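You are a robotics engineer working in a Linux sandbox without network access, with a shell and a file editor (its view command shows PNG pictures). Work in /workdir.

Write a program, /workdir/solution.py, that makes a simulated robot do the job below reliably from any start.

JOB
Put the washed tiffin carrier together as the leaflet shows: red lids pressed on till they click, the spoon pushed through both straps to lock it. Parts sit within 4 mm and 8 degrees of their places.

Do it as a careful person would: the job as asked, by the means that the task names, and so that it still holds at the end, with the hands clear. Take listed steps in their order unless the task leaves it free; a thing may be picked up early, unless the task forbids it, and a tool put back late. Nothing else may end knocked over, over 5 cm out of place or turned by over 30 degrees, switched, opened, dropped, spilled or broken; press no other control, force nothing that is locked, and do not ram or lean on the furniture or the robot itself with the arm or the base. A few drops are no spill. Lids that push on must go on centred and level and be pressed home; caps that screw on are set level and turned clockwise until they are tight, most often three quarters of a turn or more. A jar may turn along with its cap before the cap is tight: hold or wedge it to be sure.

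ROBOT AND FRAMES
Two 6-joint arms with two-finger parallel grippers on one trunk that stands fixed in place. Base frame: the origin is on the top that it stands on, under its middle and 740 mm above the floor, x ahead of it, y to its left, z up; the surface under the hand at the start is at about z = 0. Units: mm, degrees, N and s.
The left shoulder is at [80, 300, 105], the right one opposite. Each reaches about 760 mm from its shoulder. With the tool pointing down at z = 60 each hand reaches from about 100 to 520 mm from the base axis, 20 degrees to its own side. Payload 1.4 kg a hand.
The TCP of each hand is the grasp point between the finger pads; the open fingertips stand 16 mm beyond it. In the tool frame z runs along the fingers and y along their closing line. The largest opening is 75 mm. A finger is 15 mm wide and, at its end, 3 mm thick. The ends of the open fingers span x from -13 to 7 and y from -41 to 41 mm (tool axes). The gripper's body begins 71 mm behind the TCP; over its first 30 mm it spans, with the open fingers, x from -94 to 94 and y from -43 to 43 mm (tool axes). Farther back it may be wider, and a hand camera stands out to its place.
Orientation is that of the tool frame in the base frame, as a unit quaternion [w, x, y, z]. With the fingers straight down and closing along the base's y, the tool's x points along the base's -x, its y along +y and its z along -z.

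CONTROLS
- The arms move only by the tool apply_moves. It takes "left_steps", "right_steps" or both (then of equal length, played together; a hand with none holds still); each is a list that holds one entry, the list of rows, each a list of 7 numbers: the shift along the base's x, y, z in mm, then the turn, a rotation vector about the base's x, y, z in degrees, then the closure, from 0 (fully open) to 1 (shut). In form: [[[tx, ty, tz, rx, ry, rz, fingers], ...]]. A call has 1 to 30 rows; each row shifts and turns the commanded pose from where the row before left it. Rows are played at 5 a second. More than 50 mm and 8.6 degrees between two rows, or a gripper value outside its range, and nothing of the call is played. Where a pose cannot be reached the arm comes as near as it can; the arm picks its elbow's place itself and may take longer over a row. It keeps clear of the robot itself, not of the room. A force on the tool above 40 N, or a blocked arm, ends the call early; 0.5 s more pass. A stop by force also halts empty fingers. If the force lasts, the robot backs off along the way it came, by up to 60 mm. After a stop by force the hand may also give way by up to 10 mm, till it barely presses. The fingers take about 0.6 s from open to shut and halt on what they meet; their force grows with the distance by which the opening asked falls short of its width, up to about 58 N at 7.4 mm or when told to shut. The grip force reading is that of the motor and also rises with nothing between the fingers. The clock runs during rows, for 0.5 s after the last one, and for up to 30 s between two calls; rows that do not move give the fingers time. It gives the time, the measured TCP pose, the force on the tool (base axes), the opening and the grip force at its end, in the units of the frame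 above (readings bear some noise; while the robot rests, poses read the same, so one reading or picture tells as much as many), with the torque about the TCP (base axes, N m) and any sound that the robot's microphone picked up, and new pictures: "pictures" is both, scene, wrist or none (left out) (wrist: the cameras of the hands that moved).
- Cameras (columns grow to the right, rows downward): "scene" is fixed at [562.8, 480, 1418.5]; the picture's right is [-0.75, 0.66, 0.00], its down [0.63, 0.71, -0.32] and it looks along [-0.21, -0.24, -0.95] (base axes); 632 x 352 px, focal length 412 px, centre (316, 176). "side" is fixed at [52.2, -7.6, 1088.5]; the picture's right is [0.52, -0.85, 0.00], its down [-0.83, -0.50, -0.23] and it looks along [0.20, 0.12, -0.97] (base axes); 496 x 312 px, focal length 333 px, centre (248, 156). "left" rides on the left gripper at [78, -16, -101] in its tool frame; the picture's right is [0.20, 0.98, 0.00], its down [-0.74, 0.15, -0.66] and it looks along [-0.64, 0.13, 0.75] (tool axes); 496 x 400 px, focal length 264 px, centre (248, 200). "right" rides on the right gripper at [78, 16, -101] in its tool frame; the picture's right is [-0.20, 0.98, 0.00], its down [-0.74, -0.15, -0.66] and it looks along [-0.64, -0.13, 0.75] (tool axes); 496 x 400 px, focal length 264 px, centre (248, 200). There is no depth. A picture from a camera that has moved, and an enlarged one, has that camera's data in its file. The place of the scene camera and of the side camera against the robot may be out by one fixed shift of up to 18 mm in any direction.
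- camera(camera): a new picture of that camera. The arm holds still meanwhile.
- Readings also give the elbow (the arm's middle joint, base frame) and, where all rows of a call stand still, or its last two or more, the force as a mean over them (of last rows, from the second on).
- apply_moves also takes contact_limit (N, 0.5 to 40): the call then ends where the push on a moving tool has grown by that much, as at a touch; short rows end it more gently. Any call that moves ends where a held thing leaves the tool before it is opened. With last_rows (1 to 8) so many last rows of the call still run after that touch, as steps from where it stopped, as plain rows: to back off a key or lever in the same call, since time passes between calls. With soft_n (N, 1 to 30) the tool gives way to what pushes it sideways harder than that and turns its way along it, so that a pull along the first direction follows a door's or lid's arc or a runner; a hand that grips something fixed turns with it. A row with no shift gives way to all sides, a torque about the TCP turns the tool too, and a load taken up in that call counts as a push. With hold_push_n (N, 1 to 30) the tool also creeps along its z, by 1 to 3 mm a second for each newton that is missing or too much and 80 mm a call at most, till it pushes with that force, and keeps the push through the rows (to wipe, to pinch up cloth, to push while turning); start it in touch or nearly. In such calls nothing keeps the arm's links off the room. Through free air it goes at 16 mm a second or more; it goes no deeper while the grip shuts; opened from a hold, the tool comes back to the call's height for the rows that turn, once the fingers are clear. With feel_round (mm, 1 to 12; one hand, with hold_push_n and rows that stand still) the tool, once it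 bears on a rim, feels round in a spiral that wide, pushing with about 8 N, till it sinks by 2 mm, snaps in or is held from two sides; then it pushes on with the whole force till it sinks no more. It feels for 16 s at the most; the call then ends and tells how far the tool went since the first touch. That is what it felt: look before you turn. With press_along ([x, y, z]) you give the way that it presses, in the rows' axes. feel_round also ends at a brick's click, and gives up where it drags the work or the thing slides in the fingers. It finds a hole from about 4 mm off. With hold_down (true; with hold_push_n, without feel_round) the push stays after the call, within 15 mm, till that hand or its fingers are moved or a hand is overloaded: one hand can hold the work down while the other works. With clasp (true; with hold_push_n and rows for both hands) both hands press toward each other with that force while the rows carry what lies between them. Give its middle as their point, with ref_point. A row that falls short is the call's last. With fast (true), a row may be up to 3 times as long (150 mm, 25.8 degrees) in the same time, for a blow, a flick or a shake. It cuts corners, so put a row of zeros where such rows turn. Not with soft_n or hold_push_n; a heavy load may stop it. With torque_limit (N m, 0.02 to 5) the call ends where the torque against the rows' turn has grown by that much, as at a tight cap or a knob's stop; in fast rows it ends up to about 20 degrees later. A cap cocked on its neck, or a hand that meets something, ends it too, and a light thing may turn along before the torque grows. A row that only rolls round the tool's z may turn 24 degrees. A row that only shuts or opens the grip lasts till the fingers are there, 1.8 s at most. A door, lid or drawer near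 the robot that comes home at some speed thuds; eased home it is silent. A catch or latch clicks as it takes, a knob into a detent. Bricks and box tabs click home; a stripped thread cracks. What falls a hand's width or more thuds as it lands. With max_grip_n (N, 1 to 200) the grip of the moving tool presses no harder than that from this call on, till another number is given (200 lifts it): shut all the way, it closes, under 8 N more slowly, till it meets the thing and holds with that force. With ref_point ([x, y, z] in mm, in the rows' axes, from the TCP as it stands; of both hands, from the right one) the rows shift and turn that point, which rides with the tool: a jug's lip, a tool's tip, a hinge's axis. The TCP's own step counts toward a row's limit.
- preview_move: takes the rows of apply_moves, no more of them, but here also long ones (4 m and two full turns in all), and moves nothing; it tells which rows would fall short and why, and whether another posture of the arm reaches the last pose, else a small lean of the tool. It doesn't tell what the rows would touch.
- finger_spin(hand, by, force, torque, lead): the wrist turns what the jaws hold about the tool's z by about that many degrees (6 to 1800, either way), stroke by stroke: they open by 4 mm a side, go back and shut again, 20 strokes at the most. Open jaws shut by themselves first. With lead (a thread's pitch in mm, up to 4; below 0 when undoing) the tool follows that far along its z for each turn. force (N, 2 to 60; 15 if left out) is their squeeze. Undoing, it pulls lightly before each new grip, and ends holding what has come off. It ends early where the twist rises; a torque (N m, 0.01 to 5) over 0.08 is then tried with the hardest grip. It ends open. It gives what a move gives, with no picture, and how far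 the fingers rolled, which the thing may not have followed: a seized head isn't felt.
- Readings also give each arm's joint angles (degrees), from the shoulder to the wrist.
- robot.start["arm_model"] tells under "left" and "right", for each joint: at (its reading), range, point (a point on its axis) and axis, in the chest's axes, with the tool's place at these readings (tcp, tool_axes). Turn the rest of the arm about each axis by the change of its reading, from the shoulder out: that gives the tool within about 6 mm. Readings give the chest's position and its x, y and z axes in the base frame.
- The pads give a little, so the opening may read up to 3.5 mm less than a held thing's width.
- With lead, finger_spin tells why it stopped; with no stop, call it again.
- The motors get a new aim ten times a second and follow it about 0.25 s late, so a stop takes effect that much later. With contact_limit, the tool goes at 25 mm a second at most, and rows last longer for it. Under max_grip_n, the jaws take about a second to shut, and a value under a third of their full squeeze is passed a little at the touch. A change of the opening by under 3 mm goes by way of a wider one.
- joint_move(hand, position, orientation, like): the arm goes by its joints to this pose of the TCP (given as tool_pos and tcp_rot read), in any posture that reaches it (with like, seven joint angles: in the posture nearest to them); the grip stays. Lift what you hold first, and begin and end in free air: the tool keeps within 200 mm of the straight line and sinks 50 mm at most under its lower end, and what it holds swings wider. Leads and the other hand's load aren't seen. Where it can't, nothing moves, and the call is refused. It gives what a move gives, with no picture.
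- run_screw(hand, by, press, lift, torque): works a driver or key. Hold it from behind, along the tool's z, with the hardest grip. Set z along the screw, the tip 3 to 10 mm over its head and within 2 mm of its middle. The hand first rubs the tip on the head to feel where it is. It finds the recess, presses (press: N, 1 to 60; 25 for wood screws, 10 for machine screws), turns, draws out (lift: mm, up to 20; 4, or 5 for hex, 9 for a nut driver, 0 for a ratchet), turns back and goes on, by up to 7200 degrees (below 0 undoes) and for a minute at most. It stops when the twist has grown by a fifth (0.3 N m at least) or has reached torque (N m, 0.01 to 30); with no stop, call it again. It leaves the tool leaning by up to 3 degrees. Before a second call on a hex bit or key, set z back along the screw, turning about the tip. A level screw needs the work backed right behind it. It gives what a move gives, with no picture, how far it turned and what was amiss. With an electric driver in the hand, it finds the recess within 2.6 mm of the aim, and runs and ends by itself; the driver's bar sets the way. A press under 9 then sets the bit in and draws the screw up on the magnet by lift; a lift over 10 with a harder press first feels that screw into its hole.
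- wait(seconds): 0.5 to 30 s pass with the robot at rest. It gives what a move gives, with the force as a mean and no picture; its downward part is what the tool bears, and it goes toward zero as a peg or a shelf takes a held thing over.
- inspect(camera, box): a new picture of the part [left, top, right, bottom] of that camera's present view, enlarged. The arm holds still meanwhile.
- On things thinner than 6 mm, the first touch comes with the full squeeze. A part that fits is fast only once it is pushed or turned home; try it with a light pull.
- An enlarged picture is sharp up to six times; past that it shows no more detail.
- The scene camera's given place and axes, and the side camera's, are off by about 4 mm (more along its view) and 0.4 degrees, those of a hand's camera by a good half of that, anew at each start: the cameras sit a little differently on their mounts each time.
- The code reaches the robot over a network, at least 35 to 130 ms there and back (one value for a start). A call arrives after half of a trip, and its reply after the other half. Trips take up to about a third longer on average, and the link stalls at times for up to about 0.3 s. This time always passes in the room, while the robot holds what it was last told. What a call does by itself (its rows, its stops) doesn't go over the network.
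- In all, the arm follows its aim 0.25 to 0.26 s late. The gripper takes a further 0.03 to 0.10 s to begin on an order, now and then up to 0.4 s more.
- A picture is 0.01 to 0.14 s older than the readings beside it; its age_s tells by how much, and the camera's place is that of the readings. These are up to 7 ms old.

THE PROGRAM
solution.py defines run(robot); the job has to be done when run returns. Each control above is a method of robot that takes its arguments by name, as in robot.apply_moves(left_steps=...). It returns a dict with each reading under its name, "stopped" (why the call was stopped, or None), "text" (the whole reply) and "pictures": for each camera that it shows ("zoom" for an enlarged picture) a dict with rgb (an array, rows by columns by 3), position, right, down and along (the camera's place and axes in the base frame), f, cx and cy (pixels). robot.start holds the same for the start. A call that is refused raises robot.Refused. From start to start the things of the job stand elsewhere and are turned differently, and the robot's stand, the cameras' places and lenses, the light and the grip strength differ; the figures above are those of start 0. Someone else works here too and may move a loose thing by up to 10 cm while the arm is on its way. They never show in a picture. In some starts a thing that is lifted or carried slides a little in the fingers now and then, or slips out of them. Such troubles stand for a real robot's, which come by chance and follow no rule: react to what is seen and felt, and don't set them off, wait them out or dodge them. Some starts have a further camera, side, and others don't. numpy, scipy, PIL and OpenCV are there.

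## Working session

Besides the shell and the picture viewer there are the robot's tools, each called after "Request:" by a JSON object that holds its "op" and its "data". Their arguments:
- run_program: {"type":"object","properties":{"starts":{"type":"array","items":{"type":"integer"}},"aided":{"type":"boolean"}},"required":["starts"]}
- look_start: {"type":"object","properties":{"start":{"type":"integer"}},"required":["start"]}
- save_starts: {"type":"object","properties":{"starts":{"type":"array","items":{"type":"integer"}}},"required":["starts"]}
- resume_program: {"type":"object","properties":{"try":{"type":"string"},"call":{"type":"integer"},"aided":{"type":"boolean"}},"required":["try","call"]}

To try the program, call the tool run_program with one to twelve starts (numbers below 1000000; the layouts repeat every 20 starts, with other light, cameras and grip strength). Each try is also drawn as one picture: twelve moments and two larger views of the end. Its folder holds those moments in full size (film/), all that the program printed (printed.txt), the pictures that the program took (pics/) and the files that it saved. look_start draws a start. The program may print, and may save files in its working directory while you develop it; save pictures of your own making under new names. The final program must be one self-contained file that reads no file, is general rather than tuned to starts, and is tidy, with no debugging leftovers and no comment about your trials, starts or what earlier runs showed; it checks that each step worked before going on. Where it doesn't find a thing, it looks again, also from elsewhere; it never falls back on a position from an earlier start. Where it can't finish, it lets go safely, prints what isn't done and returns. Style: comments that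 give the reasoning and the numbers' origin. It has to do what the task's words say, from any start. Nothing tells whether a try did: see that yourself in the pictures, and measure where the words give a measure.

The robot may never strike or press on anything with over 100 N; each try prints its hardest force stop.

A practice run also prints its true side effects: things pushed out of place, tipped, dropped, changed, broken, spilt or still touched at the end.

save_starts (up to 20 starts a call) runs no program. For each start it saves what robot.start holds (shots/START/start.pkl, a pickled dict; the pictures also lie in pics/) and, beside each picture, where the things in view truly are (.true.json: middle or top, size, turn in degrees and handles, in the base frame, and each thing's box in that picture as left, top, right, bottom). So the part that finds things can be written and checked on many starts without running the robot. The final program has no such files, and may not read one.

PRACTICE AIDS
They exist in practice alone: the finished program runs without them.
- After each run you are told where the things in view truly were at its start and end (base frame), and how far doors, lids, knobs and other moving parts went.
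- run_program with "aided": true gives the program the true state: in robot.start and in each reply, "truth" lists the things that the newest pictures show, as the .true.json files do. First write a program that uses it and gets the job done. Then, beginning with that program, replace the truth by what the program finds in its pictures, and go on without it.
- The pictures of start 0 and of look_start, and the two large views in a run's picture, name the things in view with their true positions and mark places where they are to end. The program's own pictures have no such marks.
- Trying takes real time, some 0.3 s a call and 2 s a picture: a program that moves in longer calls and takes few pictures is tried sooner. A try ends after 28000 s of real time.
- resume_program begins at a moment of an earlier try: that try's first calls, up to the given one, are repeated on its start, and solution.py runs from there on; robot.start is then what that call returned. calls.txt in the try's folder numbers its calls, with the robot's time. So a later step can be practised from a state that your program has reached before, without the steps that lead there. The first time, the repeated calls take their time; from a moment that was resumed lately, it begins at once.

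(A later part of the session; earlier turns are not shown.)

```bash
cd /workdir && cat src/h_handling.py
```

```text
# ======================================================================================
# Picking parts up and setting them down
# ======================================================================================

HOVER = 60.0  # from this far above a part, the hand's camera sees all of it
SPARE, LET_GO = 14.0, 6.0  # the opening beyond a part's width, to take it and to leave it
GUARD = 25.0  # N; ends a move at a touch, and is more than the joints' friction shows
BORNE = 6.0  # N; with this much more force a part is known to rest on something
# How far a part may have shifted unseen: in its own axes, in the stack or as it was let go ...
JOSTLED, BRUSHED = variances(0.4, 0.4, 0, 0, 0, 0.4), variances(4, 4, 0, 0, 0, 4)
ASKEW = variances(4, 4, 4, 7, 7, 7)
# ... and in the tool's axes, as the pads closed on it or as it slid between them.
PINCHED, SLID = variances(1.5, 1.5, 0.5, 1, 1.5, 3), variances(4, 0.5, 4, 1.5, 7, 3)


def levelled(frame):
    return upright(*frame[:3, 3], yaw_of(frame))


def in_hand(play, part):
    """A play that is given in the tool's axes, in those of the held part."""
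    return passed_down(part.local) @ play @ passed_down(part.local).T


def shortfall(eases, enough):
    """By how much each ease is less than enough, or than the best one where none is enough."""
    return np.maximum(np.clip(eases.max(), -20, enough) - eases, 0)


def spaced(start, end, stride):
    """From start to end in equal steps no longer than the stride, without the start."""
    return np.linspace(start, end, int(np.ceil(abs(end - start) / stride)) + 1)[1:]


class Seat:
    """The place of a part: at `offset` in the axes of `base`, and turned by `yaw` against `guide`.

    The part comes in from `rise` away. At the distances in `gates` it enters something tight,
    with `room` to either side. It is let go `early` before its place, or pressed till it clicks.
    A way in is a turn of the part and a lean that it may start with, where the arm's reach ends.
    """

    axis = UP  # against the way in, in the part's axes
    leans = (0,)
    focus = None  # the spot that the free hand's camera has to watch, if any

    def __init__(self, kind, base, offset, gates, room, rise=HOVER, guide=None, yaw=0.0, early=0.0, clicks=False):
        self.kind, self.base, self.offset, self.guide, self.yaw = kind, base, offset, guide or base, yaw
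        self.gates, self.room, self.rise, self.early, self.clicks = gates, room, rise, early, clicks
        self.ways = list(itertools.product(self.turns(), self.leans))
        self.way, self.part = self.ways[0], None
        self.drag = 2.0  # N; what the joints' friction shows as while the part goes in freely
        self.slack = 0.5 if room > 1.5 or clicks else 0.3  # degrees by which the wrist may be off

    def turns(self):
        return self.kind.turns

    @property
    def pose(self):
        return upright(*carry(levelled(self.base.pose), self.offset), yaw_of(self.guide.pose) + self.yaw)

    @property
    def back(self):
        return (self.pose @ self.way[0])[:3, :3] @ self.axis

    def on_way(self, way, distance):
        """The part's pose at a distance along a way, in the seat's axes."""
        turn, lean = way
        return turn @ pose(distance * UP, (0, lean * np.interp(distance, (self.gates[0] + 6, self.rise), (0, 1)), 0))

    def all_ways(self):
        """The part's poses along each way, and what each way costs."""
        distances = np.linspace(self.early, self.rise, max(3, int(self.rise / 20) + 1))
        poses = self.pose @ np.array([[self.on_way(way, distance) for distance in distances] for way in self.ways])
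        return poses, np.array([abs(lean) / 5 for _, lean in self.ways])

    def tool(self, distance, aside=(0, 0, 0)):
        """The tool's pose that has the held part this far from its place."""
        return self.pose @ self.on_way(self.way, distance) @ pose(aside) @ inverse(self.part.local)

    def point(self, distance):
        """The point of the held part that matters most there, in the tool's axes."""
        return self.part.local[:3, 3]

    def misfit(self):
        """How far the part is from its place: along the way in, aside of it, in lean and in turn."""
        home = inverse(levelled(self.base.pose)) @ self.pose @ self.on_way(self.way, 0)
        off = inverse(self.base.pose @ home) @ self.part.pose
        along = off[:3, 3] @ self.axis
        turn = abs(wrapped(yaw_of(off), self.kind.period)) if self.kind.period else 0.0
        return along, norm(off[:3, 3] - along * self.axis), lean_of(off), turn

    def is_filled(self):
        """Within the job's 4 mm and 8 degrees, less what the pictures may be off by."""
        along, aside, lean, turn = self.misfit()
        return abs(along) < 2.5 and aside < max(3.3, self.room) and lean < 4 and turn < 6


class Grooves(Seat):
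    """A divider's place. Once it is well into its grooves it is let go, and slides home by itself."""

    leans = (0, -10, 10)

    @property
    def focus(self):
        return self.pose[:3, 3] + DIVIDER_HEIGHT * UP


class Windows(Seat):
    """The spoon's place. It comes in level from either side, and may start a little rolled."""

    axis, leans = np.array([1.0, 0, 0]), (0, -7, 7)
    HOME = 12.3  # as in the leaflet: the tip stands out by 20 mm, and the bowl stops just short of the strap

    @property
    def focus(self):
        return carry(self.pose @ self.way[0], (35, 0, 0))

    def turns(self):
        return FRAME.turns

    def on_way(self, way, distance):
        turn, roll = way
        return turn @ pose((self.HOME + distance, 0, 0), (roll * distance / self.rise, 0, 0))

    def point(self, distance):
        """The tip; once that is through the first window, midway between the two."""
        return carry(self.part.local, (SPOON_TIP + max(self.gates[0] - distance, 0) / 2, 0, 0))


class Handling(Finding):
    """The cell with its ways to take and leave parts."""

    watcher = None  # the free arm, while its camera looks on

    # ---- rating grips

    def rate(self, arm, ways, grips, opening, without=()):
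        """For each way of a part and each grip, the ease with which an arm follows."""
        tools = ways[:, None] @ grips[:, None]
        return self.reach(arm, opening, without, alone=True).ease(tools.reshape(-1, *tools.shape[2:])).reshape(tools.shape[:2])

    def rate_pick(self, arm, part, at=None):
        """Ease for each turn and grip. The fingertips may come close to the floor, so they are rated a little higher."""
        turned = levelled(part.pose if at is None else at) @ part.kind.turns
        ways = np.stack([shifted(turned, height * UP) for height in np.linspace(5, HOVER, 3)], axis=1)
        return self.rate(arm, ways, part.kind.grips, part.kind.width + SPARE, [part])

    def rate_seat(self, arm, seat, grips, without=()):
        """Ease for each way and grip."""
        ways, costs = seat.all_ways()
        return self.rate(arm, ways, grips, seat.kind.width + LET_GO, without) - costs[:, None]

    # ---- checking

    def shows(self, arm, part):
        return self.in_view(self.lenses[arm.name], arm.camera, part) > IN_VIEW

    def look(self, arm, part, play, loose=None):
        return self.see(self.photograph(arm, part), arm.camera, part, play, loose)

    def look_at_stack(self, arm, picture, base, play, but=None):
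        """Update what a picture shows of a stack's top, and of a part in it. Tells if any of that was seen.

        What shows most is asked first whether the stack has shifted. The frame is asked last, since
        any upright lines pass for its straps.
        """
        footing, seen = base.footing, False
        tops = sorted((part for part in self.parts if part.kind.radius and part.rides_on(footing) and part is not but),
                      key=lambda part: -part.place[2])[:3]
        shares = {part: self.in_view(picture, arm.camera, part) for part in (*tops, *base.lineage[:2], footing)}
        for part in sorted(shares, key=lambda part: (part is footing, -shares[part] * len(part.shape.points))):
            play = None if seen and part is footing else play
            if shares[part] > IN_VIEW / 2 and self.see(picture, arm.camera, part, play, footing, SEEN - 0.1 * seen):
                seen, play = True, None if part.kind.period else play
        return seen

    def look_over(self, arm, top, near):
        """Make sure where a part or a stack stands. A tilted hand's camera doesn't see what is right below it."""
        for looker, posture in ((arm, near), (self.other(arm), REST)):
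            views = self.views_of(looker, top, posture)[:9:4]
            if len(views):
                self.rest(self.other(looker))
            for view in views:
                self.travel(looker, view)
                if self.look_at_stack(looker, self.photograph(looker, *top.lineage), top, PUSHED):
                    return self.rest(self.other(arm))
        raise Lost(top.footing)

    def look_at_seat(self, arm, seat):
        """Update the part and what it goes onto. Seen in one picture, the two share that camera's errors."""
        part, stack = seat.part, [] if seat.base is self.room else [seat.base]
        seen = expected = False
        for looker in filter(None, (arm, self.watcher)):
            picture = self.photograph(looker, part, *stack, settled=looker is not arm, focus=seat.focus)
            if stack and looker is self.watcher:
                self.look_at_stack(looker, picture, seat.base, BRUSHED)
            if self.in_view(picture, looker.camera, part) > IN_VIEW / 2:
                seen |= bool(self.see(picture, looker.camera, part, in_hand(SLID, part)))
                expected |= self.shows(looker, part)
            if stack and looker is arm:
                self.look_at_stack(looker, picture, seat.base, BRUSHED)
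        if expected and not seen:
            raise Trouble(f"the {part.kind.name} isn't seen in the hand")

    def post_watcher(self, arm, seat):
        """Bring the free hand's camera to where it sees the held part's side as it goes in."""
        watcher, present = self.other(arm), arm.joints
        views = self.viewpoints(watcher, seat.focus, (200, 250, 320, 400), (10, 25, 40, 50, 60))
        for distance in (seat.rise, *seat.gates, seat.early):
            arm.links.set_joints(arm.joints_to(seat.tool(distance)))
            views = views[self.reach_on_the_way(watcher).clearance(views) > ROOMY]
        worths = np.zeros(len(views))
        for distance in (seat.gates[0], seat.early):
            arm.links.set_joints(arm.joints_to(seat.tool(distance)))
            shares, eyes = self.sights(watcher, seat.part, views)
            worths += shares * np.abs(unit(eyes)[:, 1]) - norm(eyes) / 2000
        arm.links.set_joints(present)
        say("watch", len(views), worths.max(initial=-9))
        if worths.max(initial=0) > 0.12:
            self.watcher = watcher
            self.travel(watcher, views[np.argmax(worths)])

    # ---- taking

    def withdraw(self, arm, height):
        """Rise straight up, as far toward this height above the present place as the arm reaches."""
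        here = arm.tool.pose
        heights = np.arange(0, height + 5, 5.0)
        within = joint_room(arm.joints_to(np.array([shifted(here, h * UP) for h in heights]))) > 1
        for step in spaced(0, heights[max(np.argmin(np.append(within, False)) - 1, 0)], 35):
            ended = self.glide(arm, shifted(here, step * UP))
            if ended:
                raise Trouble(f"the {arm.name} hand was stopped as it rose: {ended}")

    def pick(self, arm, part, grip):
        """Take a part; `grip` is the tool's pose in the part's axes."""
        def tool(height=0.0):
            return pose(carry(part.pose, grip[:3, 3]) + height * UP, (levelled(part.pose) @ grip)[:3, :3])

        self.rest(self.other(arm))
        if self.sights(arm, part, [arm.joints_to(tool(HOVER))])[0][0] < IN_VIEW:
            self.look_over(arm, part, arm.joints_to(tool(HOVER)))
        self.travel(arm, arm.joints_to(tool(HOVER)))
        self.set_opening(arm, part.kind.width + SPARE)
        # Just above the part the fingers can't touch it yet, whatever the first look got wrong.
        above = min(part.kind.height - carry(grip, FINGER_END)[:, 2].min() + 8, HOVER - 10)
        for height, lower, tolerance in ((HOVER, above, 2.5), (above, 3, 1.0)):
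            if not self.look(arm, part, PUSHED) and self.shows(arm, part):
                raise Lost(part)
            self.settle(arm, tool(height), tolerance)
            if any(self.glide(arm, tool(step), contact_limit=GUARD) for step in spaced(height, lower, 15)):
                raise Trouble(f"the fingers met something on their way to the {part.kind.name}")
        self.settle(arm, tool(), 1.0, tries=3)
        self.set_opening(arm, 0)
        if not part.kind.fills(arm.width):
            raise Trouble(f"the fingers closed to {arm.width:.1f} mm on the {part.kind.name}")
        self.leave_fixtures(part)
        self.belief.hand_over(part, arm.tool)
        self.belief.loosen(part, in_hand(PINCHED, part))
        # The pads centre the part between them, and a flat part also lies flat on them.
        self.belief.assume(arm.tool, part, grip, np.diag([0, 1 / 0.4 ** 2, 0, *np.array([1, 0, 1]) * part.kind.flat / 0.7 ** 2]))
        arm.held = part
        self.withdraw(arm, HOVER)

    # ---- setting down

    def creep(self, arm, seat, start, end, aside):
        """Move the held part on in short steps. Tells if something bore it or stood in its way."""
        back, sag = seat.back, arm.sag
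        for distance in spaced(start, end, 1.2 if seat.room < 1 else 2.2):
            goal, point = seat.tool(distance, aside), seat.point(distance)
            if self.glide(arm, goal, point, seat.slack) or (arm.force @ back > seat.drag + BORNE and arm.miss(goal, point)[0] @ back < -1):
                arm.sag = sag
                return True
        return False

    def press(self, arm):
        """Push straight down, by aiming ever deeper, till there is a click or far more force than one takes."""
        for _ in range(8):
            deeper = joints_for(arm.side, shifted(tool_pose(arm.side, arm.aim), -1.5 * UP))
            if arm.force[2] > (12 if "snap" in self.heard else 24) or self.play(arm, [deeper]):
                break
        return "snap" in self.heard

    def enter(self, arm, seat, gate):
        """Bring the held part from just before a gate through it; after the last one, to its place.

        Returns how far it then is from its place.
        """
        home = gate < 10
        across = np.linalg.svd([seat.axis])[2][1:]
        for attempt in range(10):
            self.look_at_seat(arm, seat)
            # If it catches again and again, the pictures are a little off: feel round that place.
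            angle = np.radians(137.5 * attempt)
            aside = 0.5 * seat.room * np.sqrt(max(attempt - 1, 0)) * np.array([np.cos(angle), np.sin(angle)]) @ across
            self.settle(arm, seat.tool(gate + 3, aside), max(seat.room / 2, 0.5), seat.point(gate + 3), seat.slack)
            self.heard = ""
            borne = self.creep(arm, seat, gate + 3, -4 if home else gate - 5, aside)
            if seat.base is self.room or not (borne or home or seat.focus is not None):
                return gate - 5
            for part in seat.base.lineage:
                self.belief.loosen(part, JOSTLED)
            if seat.clicks:
                if self.press(arm):
                    return 0.0
            else:
                self.look_at_seat(arm, seat)
                along, _, lean, _ = seat.misfit()
                say("   enter", gate, attempt, borne, np.array(seat.misfit()))
                if along < (1.6 if home else gate - 2.5) and lean < 2.5 + abs(seat.way[1]) * (seat.kind is SPOON):
                    return along
            self.glide(arm, seat.tool(gate + 3), seat.point(gate + 3))
        raise Trouble(f"the {seat.kind.name} doesn't go into its place")

    def advance(self, arm, seat, start, end):
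        """Bring the held part on along its way, where nothing should hold it up."""
        for distance in spaced(start, end, 25 if end > seat.gates[0] else 18):
            if self.glide(arm, seat.tool(distance), seat.point(distance), seat.slack, contact_limit=GUARD):
                raise Trouble(f"the {seat.kind.name} met something on its way in")
            if distance > seat.gates[0]:
                seat.drag = np.clip(arm.force @ seat.back, seat.drag, 10)
            if seat.focus is not None and distance < seat.gates[0]:
                # The stack tips at less force than the arm can feel, so it is watched instead.
                self.look_at_seat(arm, seat)
                if seat.misfit()[0] > distance + 5:
                    raise Trouble(f"the {seat.kind.name} sticks on its way in")

    def bring_in(self, arm, seat):
        """Take the held part through all gates. If that fails, back out by the same way."""
        distance = seat.rise
        try:
            self.look_at_seat(arm, seat)
            self.settle(arm, seat.tool(distance), 2.0, seat.point(distance))
            for gate in seat.gates:
                self.advance(arm, seat, distance, gate + 3)
                distance = self.enter(arm, seat, gate)
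            if seat.gates[-1] >= 10:
                self.advance(arm, seat, distance, seat.early)
                self.settle(arm, seat.tool(seat.early), 1.2, seat.point(seat.early), tries=3)
        except Trouble:
            for distance in spaced(min(seat.misfit()[0], seat.rise), seat.rise, 18) if arm.held else ():
                self.glide(arm, seat.tool(distance), seat.point(distance))
            raise

    def place(self, arm, seat):
        """Bring the held part to its place, leave it there and check it."""
        part = seat.part = arm.held
        if not self.look(arm, part, in_hand(SLID, part)) and self.shows(arm, part):
            raise Trouble(f"the {part.kind.name} isn't seen in the hand")
        self.rest(self.other(arm))
        self.choose_way(arm, seat)
        if seat.base is not self.room:
            self.look_over(arm, seat.base, arm.joints_to(seat.tool(seat.rise)))
            self.choose_way(arm, seat)
        self.travel(arm, arm.joints_to(seat.tool(seat.rise)))
        self.watcher = None
        if seat.focus is not None:
            self.post_watcher(arm, seat)
        self.bring_in(arm, seat)
        arm.sag = np.zeros(6)
        self.play(arm, [arm.joints])  # it neither presses nor carries now, or the hand would jump as it opens
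        arm.held = None
        self.belief.hand_over(part, None if seat.base is self.room else seat.base)
        self.set_opening(arm, max(arm.width, part.kind.width) + LET_GO)
        self.settle_part(seat)
        self.rest(self.other(arm))
        self.withdraw(arm, HOVER)
        if not seat.clicks:
            self.check_seat(arm, seat)

    def choose_way(self, arm, seat):
        eases = self.rate_seat(arm, seat, inverse(seat.part.local)[None])[:, 0]
        if not np.isfinite(eases.max()):
            raise Trouble(f"the {seat.kind.name} sits badly in the hand")
        seat.way = seat.ways[np.argmax(eases)]
        say("   way", int(np.argmax(eases)), seat.way[1], eases.max())

    def settle_part(self, seat):
        """A part that is let go sinks onto its seat, somewhere within the room that it has there."""
        part, home = seat.part, seat.pose @ seat.on_way(seat.way, 0)
        if part.parent is not None:
            home = inverse(levelled(part.parent.pose)) @ home
        self.belief.reset(part, part.parent, home, seat.room / 2, seat.room / 2, 0.4, 0.3, 0.3, 1.0)

    def check_seat(self, arm, seat):
        part = seat.part
        seen = self.shows(arm, part) and self.look(arm, part, ASKEW)
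        for view in () if seen else self.views_of(arm, part, arm.joints)[:9:4]:
            self.travel(arm, view)
            picture = self.photograph(arm, *part.lineage)
            if part.parent is not None:
                self.look_at_stack(arm, picture, part.parent, BRUSHED, but=part)
            if self.see(picture, arm.camera, part, ASKEW):
                seen = True
                break
        say("   after", bool(seen), np.array(seat.misfit()))
        if not seen:
            raise Lost(part)
        if seat.base is not self.room and not seat.is_filled():
            raise Trouble(f"the {part.kind.name} doesn't sit right")

    # ---- choosing

    def stands(self, part):
        """Poses at which a part may be left for a while, with room round them and near both arms; the best first."""
        kind = part.kind
        others = Shape(*self.stand, Placed(self.room.shape.solids[0], self.room.pose),
                       *[other.solid for other in self.parts if not other.rides_on(part)])
        spots = np.array([(x, y, 0.0) for x in range(130, 520, 20) for y in range(-260, 261, 20)])
        if kind is SPOON:
            # The fingers have to reach below its bowl, so its neck is laid across a tray's rim.
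            places = np.array([levelled(tray.pose) @ upright(*point[:2], TRAY_RIM + SHAFT / 2, 90 * tangent[0] + yaw)
                               for tray in self.trays for point, tangent in zip(tray.shape.points[3::5], tray.shape.tangents[3::5])
                               for yaw in (-40, 0, 40, 140, 180, 220)]) @ pose((-SPOON_NECK, 0, 0))
            outlines = carry(places, kind.plan[::8])
            gaps = np.array([others.distance(outline).min() for outline in outlines])
            gaps[self.floor_at(outlines[:, norm(kind.plan[::8] - (SPOON_NECK, 0, 0)) > 30])[1].min(axis=1) < 8] = 0
        else:
            spots[:, 2], from_rim = self.floor_at(spots)
            gaps = np.minimum(others.distance(spots + 4 * UP), others.distance(spots + 25 * UP)) - kind.radius - 6
            gaps[from_rim < kind.radius + 6] = 0
            yaws = range(0, kind.period, 30) if kind.period else [0]
            places, gaps = np.array([upright(*spot, yaw) for spot in spots for yaw in yaws]), np.repeat(gaps, len(yaws))
        worths = np.minimum(gaps, 70) - norm(places[:, :2, 3] - (280, 0)) / 6
        return places[[k for k in np.argsort(-worths, kind="stable") if gaps[k] > 12]]

    def table_seat(self, kind, place):
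        in_room = inverse(self.room.pose) @ place
        return Seat(kind, self.room, in_room[:3, 3], (3,), 4.0, yaw=yaw_of(in_room))

    def rate_picks(self, part, at=None):
        """Ease for each arm, turn and grip."""
        return np.array([self.rate_pick(arm, part, at) for arm in self.arms])

    def move_aside(self, part, lack_at, to_beat=np.inf):
        """Stand a part at a better place, if there is one; `lack_at` tells how much a place leaves to be wished."""
        kind, picks, best = part.kind, self.rate_picks(part), (to_beat,)
        lacks = shortfall(picks.max(axis=1) - kind.costs, AMPLE / 2)
        for count, place in enumerate(self.stands(part)[:150] if np.isfinite(lacks.min()) else ()):
            lack = lack_at(place)
            if lack < best[0]:
                totals = lack + lacks + np.maximum(AMPLE / 2 - self.rate_picks(part, place).max(axis=1), 0)
                if totals.min() < best[0]:
                    best = (totals.min(), *np.unravel_index(np.argmin(totals + kind.costs / 10), totals.shape), place)
            if len(best) > 1 and best[0] < 0.5 + count / 12:  # the longer the search, the less it asks
                break
        if len(best) == 1:
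            return False
        _, hand, grip, place = best
        say("move", kind.name, self.arms[hand].name, best[0], place[:3, 3], yaw_of(place), count)
        self.pick(self.arms[hand], part, kind.turns[np.argmax(picks[hand, :, grip])] @ kind.grips[grip])
        self.place(self.arms[hand], self.table_seat(kind, place))
        return True

    def fetch(self, seat, parts):
        """Take one of these parts with a hand and a grip that can also bring it to the seat.

        Where no hand can do both well, the part is first stood where one can.
        """
        def lack_at(place):
            return (lacks + np.maximum(AMPLE / 2 - self.rate_picks(part, place).max(axis=1), 0)).min()

        kind = seat.kind
        for moves in range(3):
            eases = np.array([self.rate_seat(arm, seat, kind.grips, parts if len(parts) == 1 else ()).max(axis=0) - kind.costs
                              for arm in self.arms])
            if not np.isfinite(eases.max()):
                raise Trouble(f"no hand can bring the {kind.name} to its place")
            lacks, choices = shortfall(eases, AMPLE / 2 if seat.room > 1 else AMPLE), []
            for part in parts:
                picks = self.rate_picks(part)
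                totals = lacks + shortfall(picks.max(axis=1), AMPLE / 2)
                worths = (2 * eases + picks.max(axis=1)) / 20 - totals
                hand, grip = np.unravel_index(np.argmax(worths), worths.shape)
                choices.append((worths[hand, grip], picks.max(), totals[hand, grip], part, self.arms[hand],
                                kind.turns[np.argmax(picks[hand, :, grip])] @ kind.grips[grip]))
            *_, lack, part, arm, grip = max(choices, key=lambda choice: choice[:2])
            say("fetch", kind.name, arm.name, "lack", lack, "seat", eases.max(axis=1), part.place, "tilt", 180 - lean_of(grip), grip[:3, 3])
            if lack > 2 and (not moves or lack == np.inf) and self.move_aside(part, lack_at, lack - 1.5):
                continue
            if lack < np.inf:
                self.pick(arm, part, grip)
                return arm
            break
        raise Trouble(f"no hand gets a good hold on the {kind.name}") if part.confirmed else Lost(part)
```

```bash
cd /workdir && cat src/e_arm.py src/f_cell.py
```

```text
# ======================================================================================
# The arms
# ======================================================================================

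WIDE_OPEN = 75.0
# Upright over its foot, an arm hides little from the cameras and is out of the other's way.
REST = np.array([0.0, -15, 50, 25, 90, 0])
FOLDED = np.array([0.0, -32, 100, 62, 90, 0])  # the same for an arm that holds a part, which stays low
WOBBLE = np.array([0.6, 0.6, 0.6, 0.2, 0.2, 0.2])  # what fixed joint offsets leave unexplained (mm, degrees)
STICKING = np.array([0.1, 0.2, 0.2, 0.5, 0.5, 0.5])  # degrees by which friction holds each joint back
MOST_SAG = 2.0  # degrees; more than a joint gives under the weight of arm and part


class Trouble(Exception):
    """A step didn't go as planned."""


class Lost(Trouble):
    """A part isn't where it was believed to be."""

    def __init__(self, part):
        super().__init__(f"the {part.kind.name} isn't where it was")
        self.part = part


class Missing(Exception):
    """A part can't be found at all."""


class Arm:
    """One arm: what it reads, what it was last told (`aim`), and what the filter makes of it."""

    def __init__(self, name, belief, reply):
        self.name, self.side, self.belief = name, SIDE[name], belief
        # The readings are off most at the wrist: the tool is said to lie 2 to 6 degrees from them.
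        self.links = belief.add(Links(self.side, self.joints_in(reply)), 0.6, 0.6, 0.6, 3.5, 1.6, 2.5, 3, 3, 3, 0.7, 0.7)
        self.tool = belief.add(Node(self.links, np.eye(4)), *WOBBLE)
        self.camera = belief.add(Node(self.tool, camera_mount(self.side)), 1.3, 1.3, 2.8, 0.2, 0.2, 0.2)
        self.aim, self.sag, self.opening, self.held = self.joints, np.zeros(6), WIDE_OPEN, None
        self.note(reply)

    @property
    def joints(self):
        return self.links.joints

    def joints_in(self, reply):
        """The tool's pose is read more finely than the joint angles, so these are worked out from it."""
        w, x, y, z = reply[f"{self.name}_tcp_rot"]
        joints = joints_for(self.side, pose(reply[f"{self.name}_tool_pos"], Rotation.from_quat([x, y, z, w]).as_matrix()))
        listed = np.delete(reply[f"{self.name}_joint angles"], 2)
        return joints if np.abs(joints - listed).max() < 1.5 else listed

    def note(self, reply):
        joints = self.joints_in(reply)
        moved = norm((joints - self.joints) * MM_PER_DEGREE)
        self.links.set_joints(joints)
        if moved > 1.5:
            # The offsets are learnt with the fingers pointing down, and hold less well far from that.
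            tilt = 180 - lean_of(self.links.pose)
            self.belief.fade(self.tool, np.exp(-(moved + 20) / 300), WOBBLE * np.interp(tilt, (35, 60), (1, 3.5)))
        self.width = reply[f"{self.name}_grip_width"]
        self.force = np.array(reply[f"{self.name}_contact_force"])

    def joints_to(self, tool):
        """The readings at which the tool truly has this pose."""
        return joints_for(self.side, inverse(self.links.mount) @ tool @ inverse(self.tool.local)) - self.links.offsets

    def miss(self, tool, point):
        """How far a point of the tool is from where this pose has it, and the turn that is missing."""
        here = self.tool.pose
        return carry(tool, point) - carry(here, point), rotation_vector(tool[:3, :3] @ here[:3, :3].T)

    def fingers(self):
        return [Placed(FINGERS[s], self.tool.pose @ pose((0, s * self.width / 2, 0))) for s in BOTH]

    def rods(self):
        rods = link_rods(self.side, self.joints + self.links.offsets)
        return [Rod(*carry(self.links.mount, [a, b]), radius) for a, b, radius in rods]

    def solids(self):
        return self.rods() + self.fingers() + [Placed(PALMS[self.side], self.tool.pose)]

# ======================================================================================
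# Moving and looking
# ======================================================================================

CLUTTER = 64.0  # a hand on its way stays above this level, in case a thing has been moved unseen
FIT_FLOOR = variances(0.15, 0.15, 0.15, 0.06, 0.06, 0.06)  # the shapes are no truer than this
SEEN = 0.62  # a part counts as seen if this share of its outline lies on edges
IN_VIEW = 0.3  # a picture that shows less of a part's outline can't tell that it has moved
PUSHED = variances(8, 8, 0, 0, 0, 8)  # how far a part may have been pushed along the table unseen


class Cell:
    """The robot and what it believes of the things around it."""

    def __init__(self, robot):
        self.robot, self.belief = robot, Belief()
        self.arms = [Arm(name, self.belief, robot.start) for name in SIDE]
        self.parts, self.trays, self.room, self.stand = [], [], None, stand_solids()
        self.lenses = {name: Picture(data) for name, data in robot.start["pictures"].items()}
        self.heard, self.hazards = "", []
        for arm in self.arms:
            self.see_fingers(arm, self.lenses[arm.name])

    def other(self, arm):
        return self.arms[arm is self.arms[0]]

    def note(self, reply):
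        for arm in self.arms:
            arm.note(reply)
        self.heard += f" {reply.get('heard') or ''}"

    # ---- what is in the way

    def solids(self, without=()):
        """The room and the parts, save those that ride on the given nodes."""
        room = [Placed(solid, thing.pose) for thing in [self.room, *self.trays] if thing for solid in thing.shape.solids]
        parts = [part.solid for part in self.parts if not any(part.rides_on(node) for node in without)]
        return self.stand + [POLE_ZONE] + room + parts + self.hazards

    def reach(self, arm, opening, without=(), load=None, extra=(), alone=False):
        """`alone` plans as if the other arm were at rest."""
        solids = self.solids([arm.tool, *without]) + list(extra) + ([] if alone else self.other(arm).solids())
        return Reach(arm.side, arm.links.offsets, arm.links.mount, solids, opening, load)

    def reach_on_the_way(self, arm, alone=False):
        load = None
        if arm.held:
            load = np.column_stack([carry(arm.held.local, arm.held.kind.balls[:, :3]), arm.held.kind.balls[:, 3]])
        return self.reach(arm, max(arm.width, arm.opening), load=load, alone=alone)

    # ---- moving

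    def play(self, arm, postures, **options):
        """Command these postures one after the other, a row each. Returns why it ended early, if it did."""
        closure = float(np.clip(1 - arm.opening / WIDE_OPEN, 0, 1))
        tools = tool_pose(arm.side, np.array([arm.aim, *postures]))
        turns = rotation_vector(tools[1:, :3, :3] @ np.swapaxes(tools[:-1, :3, :3], 1, 2))
        rows = [[*step, closure] for step in np.hstack([np.diff(tools[:, :3, 3], axis=0), turns]).round(4).tolist()]
        for first in range(0, len(rows), 30):
            try:
                reply = self.robot.apply_moves(**{f"{arm.name}_steps": [rows[first:first + 30]]}, **options)
            except self.robot.Refused as refusal:
                raise Trouble(f"the robot refused a move: {refusal}")
            self.note(reply)
            ended = reply["stopped"] or next((key for key in reply if "out of reach" in key), None)
            # After a stop the rows count from where the arm is.
            arm.aim = arm.joints if ended else postures[:first + 30][-1]
            if ended and arm.held:
                self.pause()  # if the part has slipped out, the fingers need a moment to show it
            if arm.held and not arm.held.kind.fills(arm.width):
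                part, arm.held = arm.held, None
                self.belief.hand_over(part, None)
                raise Lost(part)
            if ended:
                return ended

    def pause(self):
        self.note(self.robot.wait(seconds=0.5))

    def set_opening(self, arm, opening):
        arm.opening = min(opening, WIDE_OPEN)
        self.play(arm, [arm.aim, arm.aim])

    def travel(self, arm, goal):
        """Go to a posture by a free way."""
        if norm((goal - arm.joints) * MM_PER_DEGREE) < 15:
            return
        reach = self.reach_on_the_way(arm)
        reach.obstacles = Obstacles(reach.obstacles.solids + [Hull(corners((-2e3, 2e3), (-2e3, 2e3), (-9, CLUTTER - ROOMY)))])
        way = reach.route(arm.joints, goal)
        if way is None:
            raise Trouble(f"no free way for the {arm.name} arm")
        postures, arm.sag = [], np.zeros(6)  # what the joints give is another in each posture
        for a, b in zip(way, way[1:]):
            # Rows stay well under 50 mm and 8.6 degrees, and are shorter where there is little room.
            # They are halved at either end, and a row of rest follows, lest the trailing arm cut the corner.
            joints = np.linspace(a, b, 11)
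            pace = np.clip(reach.clearance(joints[1:-1]).mean() / ROOMY, 0.3, 0.8 if arm.held else 1.0)
            tools = tool_pose(arm.side, joints)
            steps = inverse(tools[:-1]) @ tools[1:]
            count = int(10 * max(norm(steps[:, :3, 3]).max() / 44, norm(rotation_vector(steps)).max() / 7.8) / pace) + 1
            shares = np.append(np.arange(count) + 0.5, [count, count]) / count
            postures += list(a + shares[:, None] * (b - a))
        ended = self.play(arm, postures)
        if ended:
            raise Trouble(f"the {arm.name} arm was stopped on its way: {ended}")

    def rest(self, arm):
        posture = FOLDED if arm.held else REST
        if norm((arm.joints - posture) * MM_PER_DEGREE) > 60:
            self.travel(arm, posture)

    def glide(self, arm, tool, point=(0, 0, 0), slack=0.3, **options):
        """Make a short move toward a true pose of the tool, so that above all `point` gets to its place.

        The wrist's joints stick most, and each of their jerks throws the tool a millimetre off. So
        they stay as they are while they are right within `slack` degrees, and the three big joints
        make up for that. Each joint is aimed ahead by its friction; what is then left is taken for sag.
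        """
        exact = arm.joints_to(tool)
        if joint_room(exact) < -4:
            raise Trouble(f"the {arm.name} arm can't reach that far")
        start = arm.joints
        moving = np.abs(exact - start) > [0, 0, 0, slack, slack, slack]
        goal = np.where(moving, exact, start)
        places = carry(tool_pose(arm.side, np.vstack([exact, goal + np.eye(4, 6, -1)])), [point])[:, 0]
        goal[:3] += np.linalg.solve((places[2:] - places[1]).T, places[0] - places[1])
        ahead = np.clip((goal - start) * [0.25, 0.25, 0.25, 9, 9, 9], -STICKING, STICKING)
        step = step_between(*tool_pose(arm.side, np.array([start, goal])))
        count = int(max(norm(step[:3]) / 8, norm(step[3:]) / 4)) + 1
        ended = self.play(arm, list(np.linspace(start, goal, count + 1)[1:] + ahead + arm.sag), **options)
        if not ended and norm(arm.force) < 16:
            arm.sag = np.clip(arm.sag + 0.4 * moving * (goal - arm.joints), -MOST_SAG, MOST_SAG)
        return ended

    def settle(self, arm, tool, tolerance, point=(0, 0, 0), slack=0.5, tries=6):
        """Glide till a point of the tool is within the tolerance of its place; its height counts half."""
        for _ in range(tries):
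            shift, turn = arm.miss(tool, point)
            if norm(shift * (1, 1, 0.5)) < tolerance and norm(turn) < 1.6 * slack:
                return
            ended = self.glide(arm, tool, point, slack)
            if ended:
                raise Trouble(f"the {arm.name} hand was stopped: {ended}")

    # ---- looking

    def snap(self, name, box=None):
        if box is None:
            return Picture(self.robot.camera(camera=name)["pictures"][name])
        return Picture(self.robot.inspect(camera=name, box=[int(side) for side in box])["pictures"]["zoom"])

    def photograph(self, arm, *parts, settled=False, focus=None):
        """A picture of these parts, or of what is near a focus, enlarged to about two pixels a millimetre."""
        if not settled:
            self.pause()
        lens, size = self.lenses[arm.name], np.array(self.lenses[arm.name].rgb.shape[1::-1])
        points = np.vstack([carry(part.pose, part.shape.points[::5]) for part in parts])
        if focus is not None:
            points = np.vstack([focus, points[norm(points - focus) < 125]])
        points = carry(inverse(arm.camera.pose), points)
        distance = max(points[:, 2].min(), 50)
        doubt = max(np.sqrt(np.trace(self.belief.doubt(part, arm.camera)[:3, :3])) for part in parts)
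        low, high = np.clip(bounds_of(lens.pixels(points), (12 + 2 * doubt) * lens.f / distance), 0, size)
        share = max(((high - low) / size).max(), lens.f / distance / 2.2)
        if share > 0.75:
            return self.snap(arm.name)
        corner = np.clip((low + high - share * size) / 2, 0, size * (1 - share))
        return self.snap(arm.name, [*corner, *(corner + share * size)])

    def blockers(self, camera, part):
        """The solids that may stand between a camera and a part, in the camera's axes."""
        solids = self.stand + [other.solid for other in self.parts if other is not part]
        if self.room and part is not self.room:
            solids.append(Placed(self.room.shape.solids[0], self.room.pose))  # the leaflet
        for arm in self.arms:
            solids += arm.fingers() + [Placed(RAIL, arm.tool.pose)] if camera.rides_on(arm.camera) else arm.solids()
        low, high = np.array([solid.bounds for solid in solids]).transpose(1, 0, 2)
        ends = carry(part.pose, bounds_of(part.shape.points))
        near = segment_gap((low + high) / 2, camera.place, ends.mean(axis=0)) < (norm(high - low) + norm(ends[1] - ends[0])) / 2
        back = inverse(camera.pose)
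        return [(solid, back) for solid, chosen in zip(solids, near) if chosen]

    def see_fingers(self, arm, picture):
        """The fingers' outline tells how the camera sits on its mount."""
        guess, doubt = self.belief.relative(arm.tool, arm.camera)[0], self.belief.doubt(arm.tool, arm.camera) + FIT_FLOOR
        fit = fit_pose(picture, finger_edges(arm.width, arm.side), guess, doubt)
        if fit and fit.support > 0.45:
            self.belief.learn(arm.tool, arm.camera, fit.in_camera, fit.information, doubt)

    def see(self, picture, camera, part, play=None, loose=None, enough=SEEN):
        """Fit a part in a picture and learn from it. Returns the fit, or None if the part isn't there.

        If it doesn't fit well where it should be, it (or `loose`, on which it rides) may have
        shifted by `play`, a covariance in that one's axes.
        """
        def holds(fit, support):
            return bool(fit) and fit.support >= support and fit.surprise < 30

        (guess, sway), blockers = self.belief.relative(part, camera), self.blockers(camera, part)
        doubt = self.belief.doubt(part, camera) + FIT_FLOOR
        fit = fit_pose(picture, part.shape, guess, doubt, blockers)
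        if play is not None and not (holds(fit, 0.85) and fit.surprise < 10) and self.in_view(picture, camera, part) > IN_VIEW:
            sway = sway[:, (loose or part).slot]
            more = doubt + sway @ play @ sway.T
            wider = fit_pose(picture, part.shape, guess, more, blockers)
            # With this much freedom an outline always finds more to lie on, so it has to fit clearly better.
            to_beat = fit.score + (0.15 if holds(fit, enough) else 0.09) if fit else 0.0
            if holds(wider, enough + 0.03) and wider.count >= 45 and wider.score > to_beat:
                self.belief.loosen(loose or part, play)
                fit, doubt = wider, more
        if not holds(fit, enough):
            return None
        self.belief.learn(part, camera, fit.in_camera, fit.information, doubt)
        part.confirmed = True
        return fit

    def viewpoints(self, arm, spot, distances=(210, 290, 400), slopes=(20, 35, 50, 65, 80)):
        """Free postures from which the hand's camera has a spot in view, just beyond the fingertips or beside what they hold."""
        tools = []
        for heading, slope, aside in itertools.product(range(0, 360, 20), slopes, (0, -24, 24) if arm.held else [0]):
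            # The camera looks 41 degrees ahead of the fingers; they leave its view free up to 8 degrees short of that.
            turn = hand_turn(heading + aside, 69 - slope)
            sight = rotation((0, 0, heading)) @ rotation((0, slope, 0)) @ [1, 0, 0]
            tools += [shifted(turn, spot - distance * sight - (turn @ arm.camera.local)[:3, 3]) for distance in distances]
        reach = self.reach_on_the_way(arm)
        tools = np.array(tools)
        tools = tools[(tools[:, 2, 3] > CLUTTER + 25) & (reach.room(reach.joints(tools)) > 6)]
        joints = reach.joints(tools)
        return joints[reach.clearance(joints) > 26]

    def in_view(self, picture, camera, part):
        """The share of a part's outline that a picture should show."""
        in_camera = self.belief.relative(part, camera)[0]
        shown = Outline(picture, part.shape, in_camera, self.blockers(camera, part)).count
        return shown / max(len(part.shape.edges_seen_from(inverse(in_camera)[:3, 3])[0]), 1)

    def sights(self, arm, part, views):
        """For each posture: the share of a part that the hand's camera would see, and the camera's place in the part's axes."""
        shares, eyes, present = [], [], arm.joints
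        for joints in views:
            arm.links.set_joints(joints)
            shares.append(self.in_view(self.lenses[arm.name], arm.camera, part))
            eyes.append(carry(inverse(part.pose), arm.camera.place))
        arm.links.set_joints(present)
        return np.array(shares), np.reshape(eyes, (-1, 3))

    def views_of(self, arm, part, near):
        """Postures from which a part shows well and from close by, the best first; `near` is where the arm goes next."""
        tool, reach = tool_pose(arm.side, near), self.reach_on_the_way(arm)
        back = unit(tool[:3, 0] * (1, 1, 0))
        views = joints_for(arm.side, np.array([shifted(tool, far * back + up * UP)
                                               for far in (50, 100, 160) for up in (-30, 0, 40)]))
        views = views[reach.room(views) > 2]
        views = np.vstack([views[reach.clearance(views) > 20], self.viewpoints(arm, carry(part.pose, (0, 0, part.kind.height / 2)))])
        views = views[np.argsort(norm((views - near) * MM_PER_DEGREE))[:60]]
        shares, eyes = self.sights(arm, part, views)
        worths = np.minimum(shares, 0.75) - norm((views - near) * MM_PER_DEGREE) / 3000 - norm(eyes) / 2000
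        return views[[k for k in np.argsort(-worths) if shares[k] > 0.2]]

    def calibrate(self, arm, frame):
        """Look at the frame and what stands round it from very different postures."""
        views = self.viewpoints(arm, carry(frame.pose, (0, 0, 60)), (270, 350, 430))
        taken = [views[np.argmin(norm((views - np.median(views, axis=0)) * MM_PER_DEGREE))]]
        # Should the frame have been moved since the survey, that mustn't be taken for an error of the cameras.
        self.belief.loosen(frame, variances(20, 20, 0, 0, 0, 10))
        sightings = 0
        for attempt in range(7):
            self.travel(arm, taken[-1])
            self.pause()
            picture = self.snap(arm.name)
            if self.see(picture, arm.camera, frame, PUSHED):
                sightings += 1
                for part in self.parts if sightings > 1 else ():
                    near = part.kind.radius and norm(part.place - arm.camera.place) < 450
                    if part is not frame and near and self.in_view(picture, arm.camera, part) > 0.7:
                        self.see(picture, arm.camera, part, PUSHED, enough=0.7)
            if sightings == 4 or attempt - sightings >= 2:
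                break
            taken.append(views[np.argmax(norm(views[:, None] - taken).min(axis=1))])
        if sightings < 2:
            raise Lost(frame)
```

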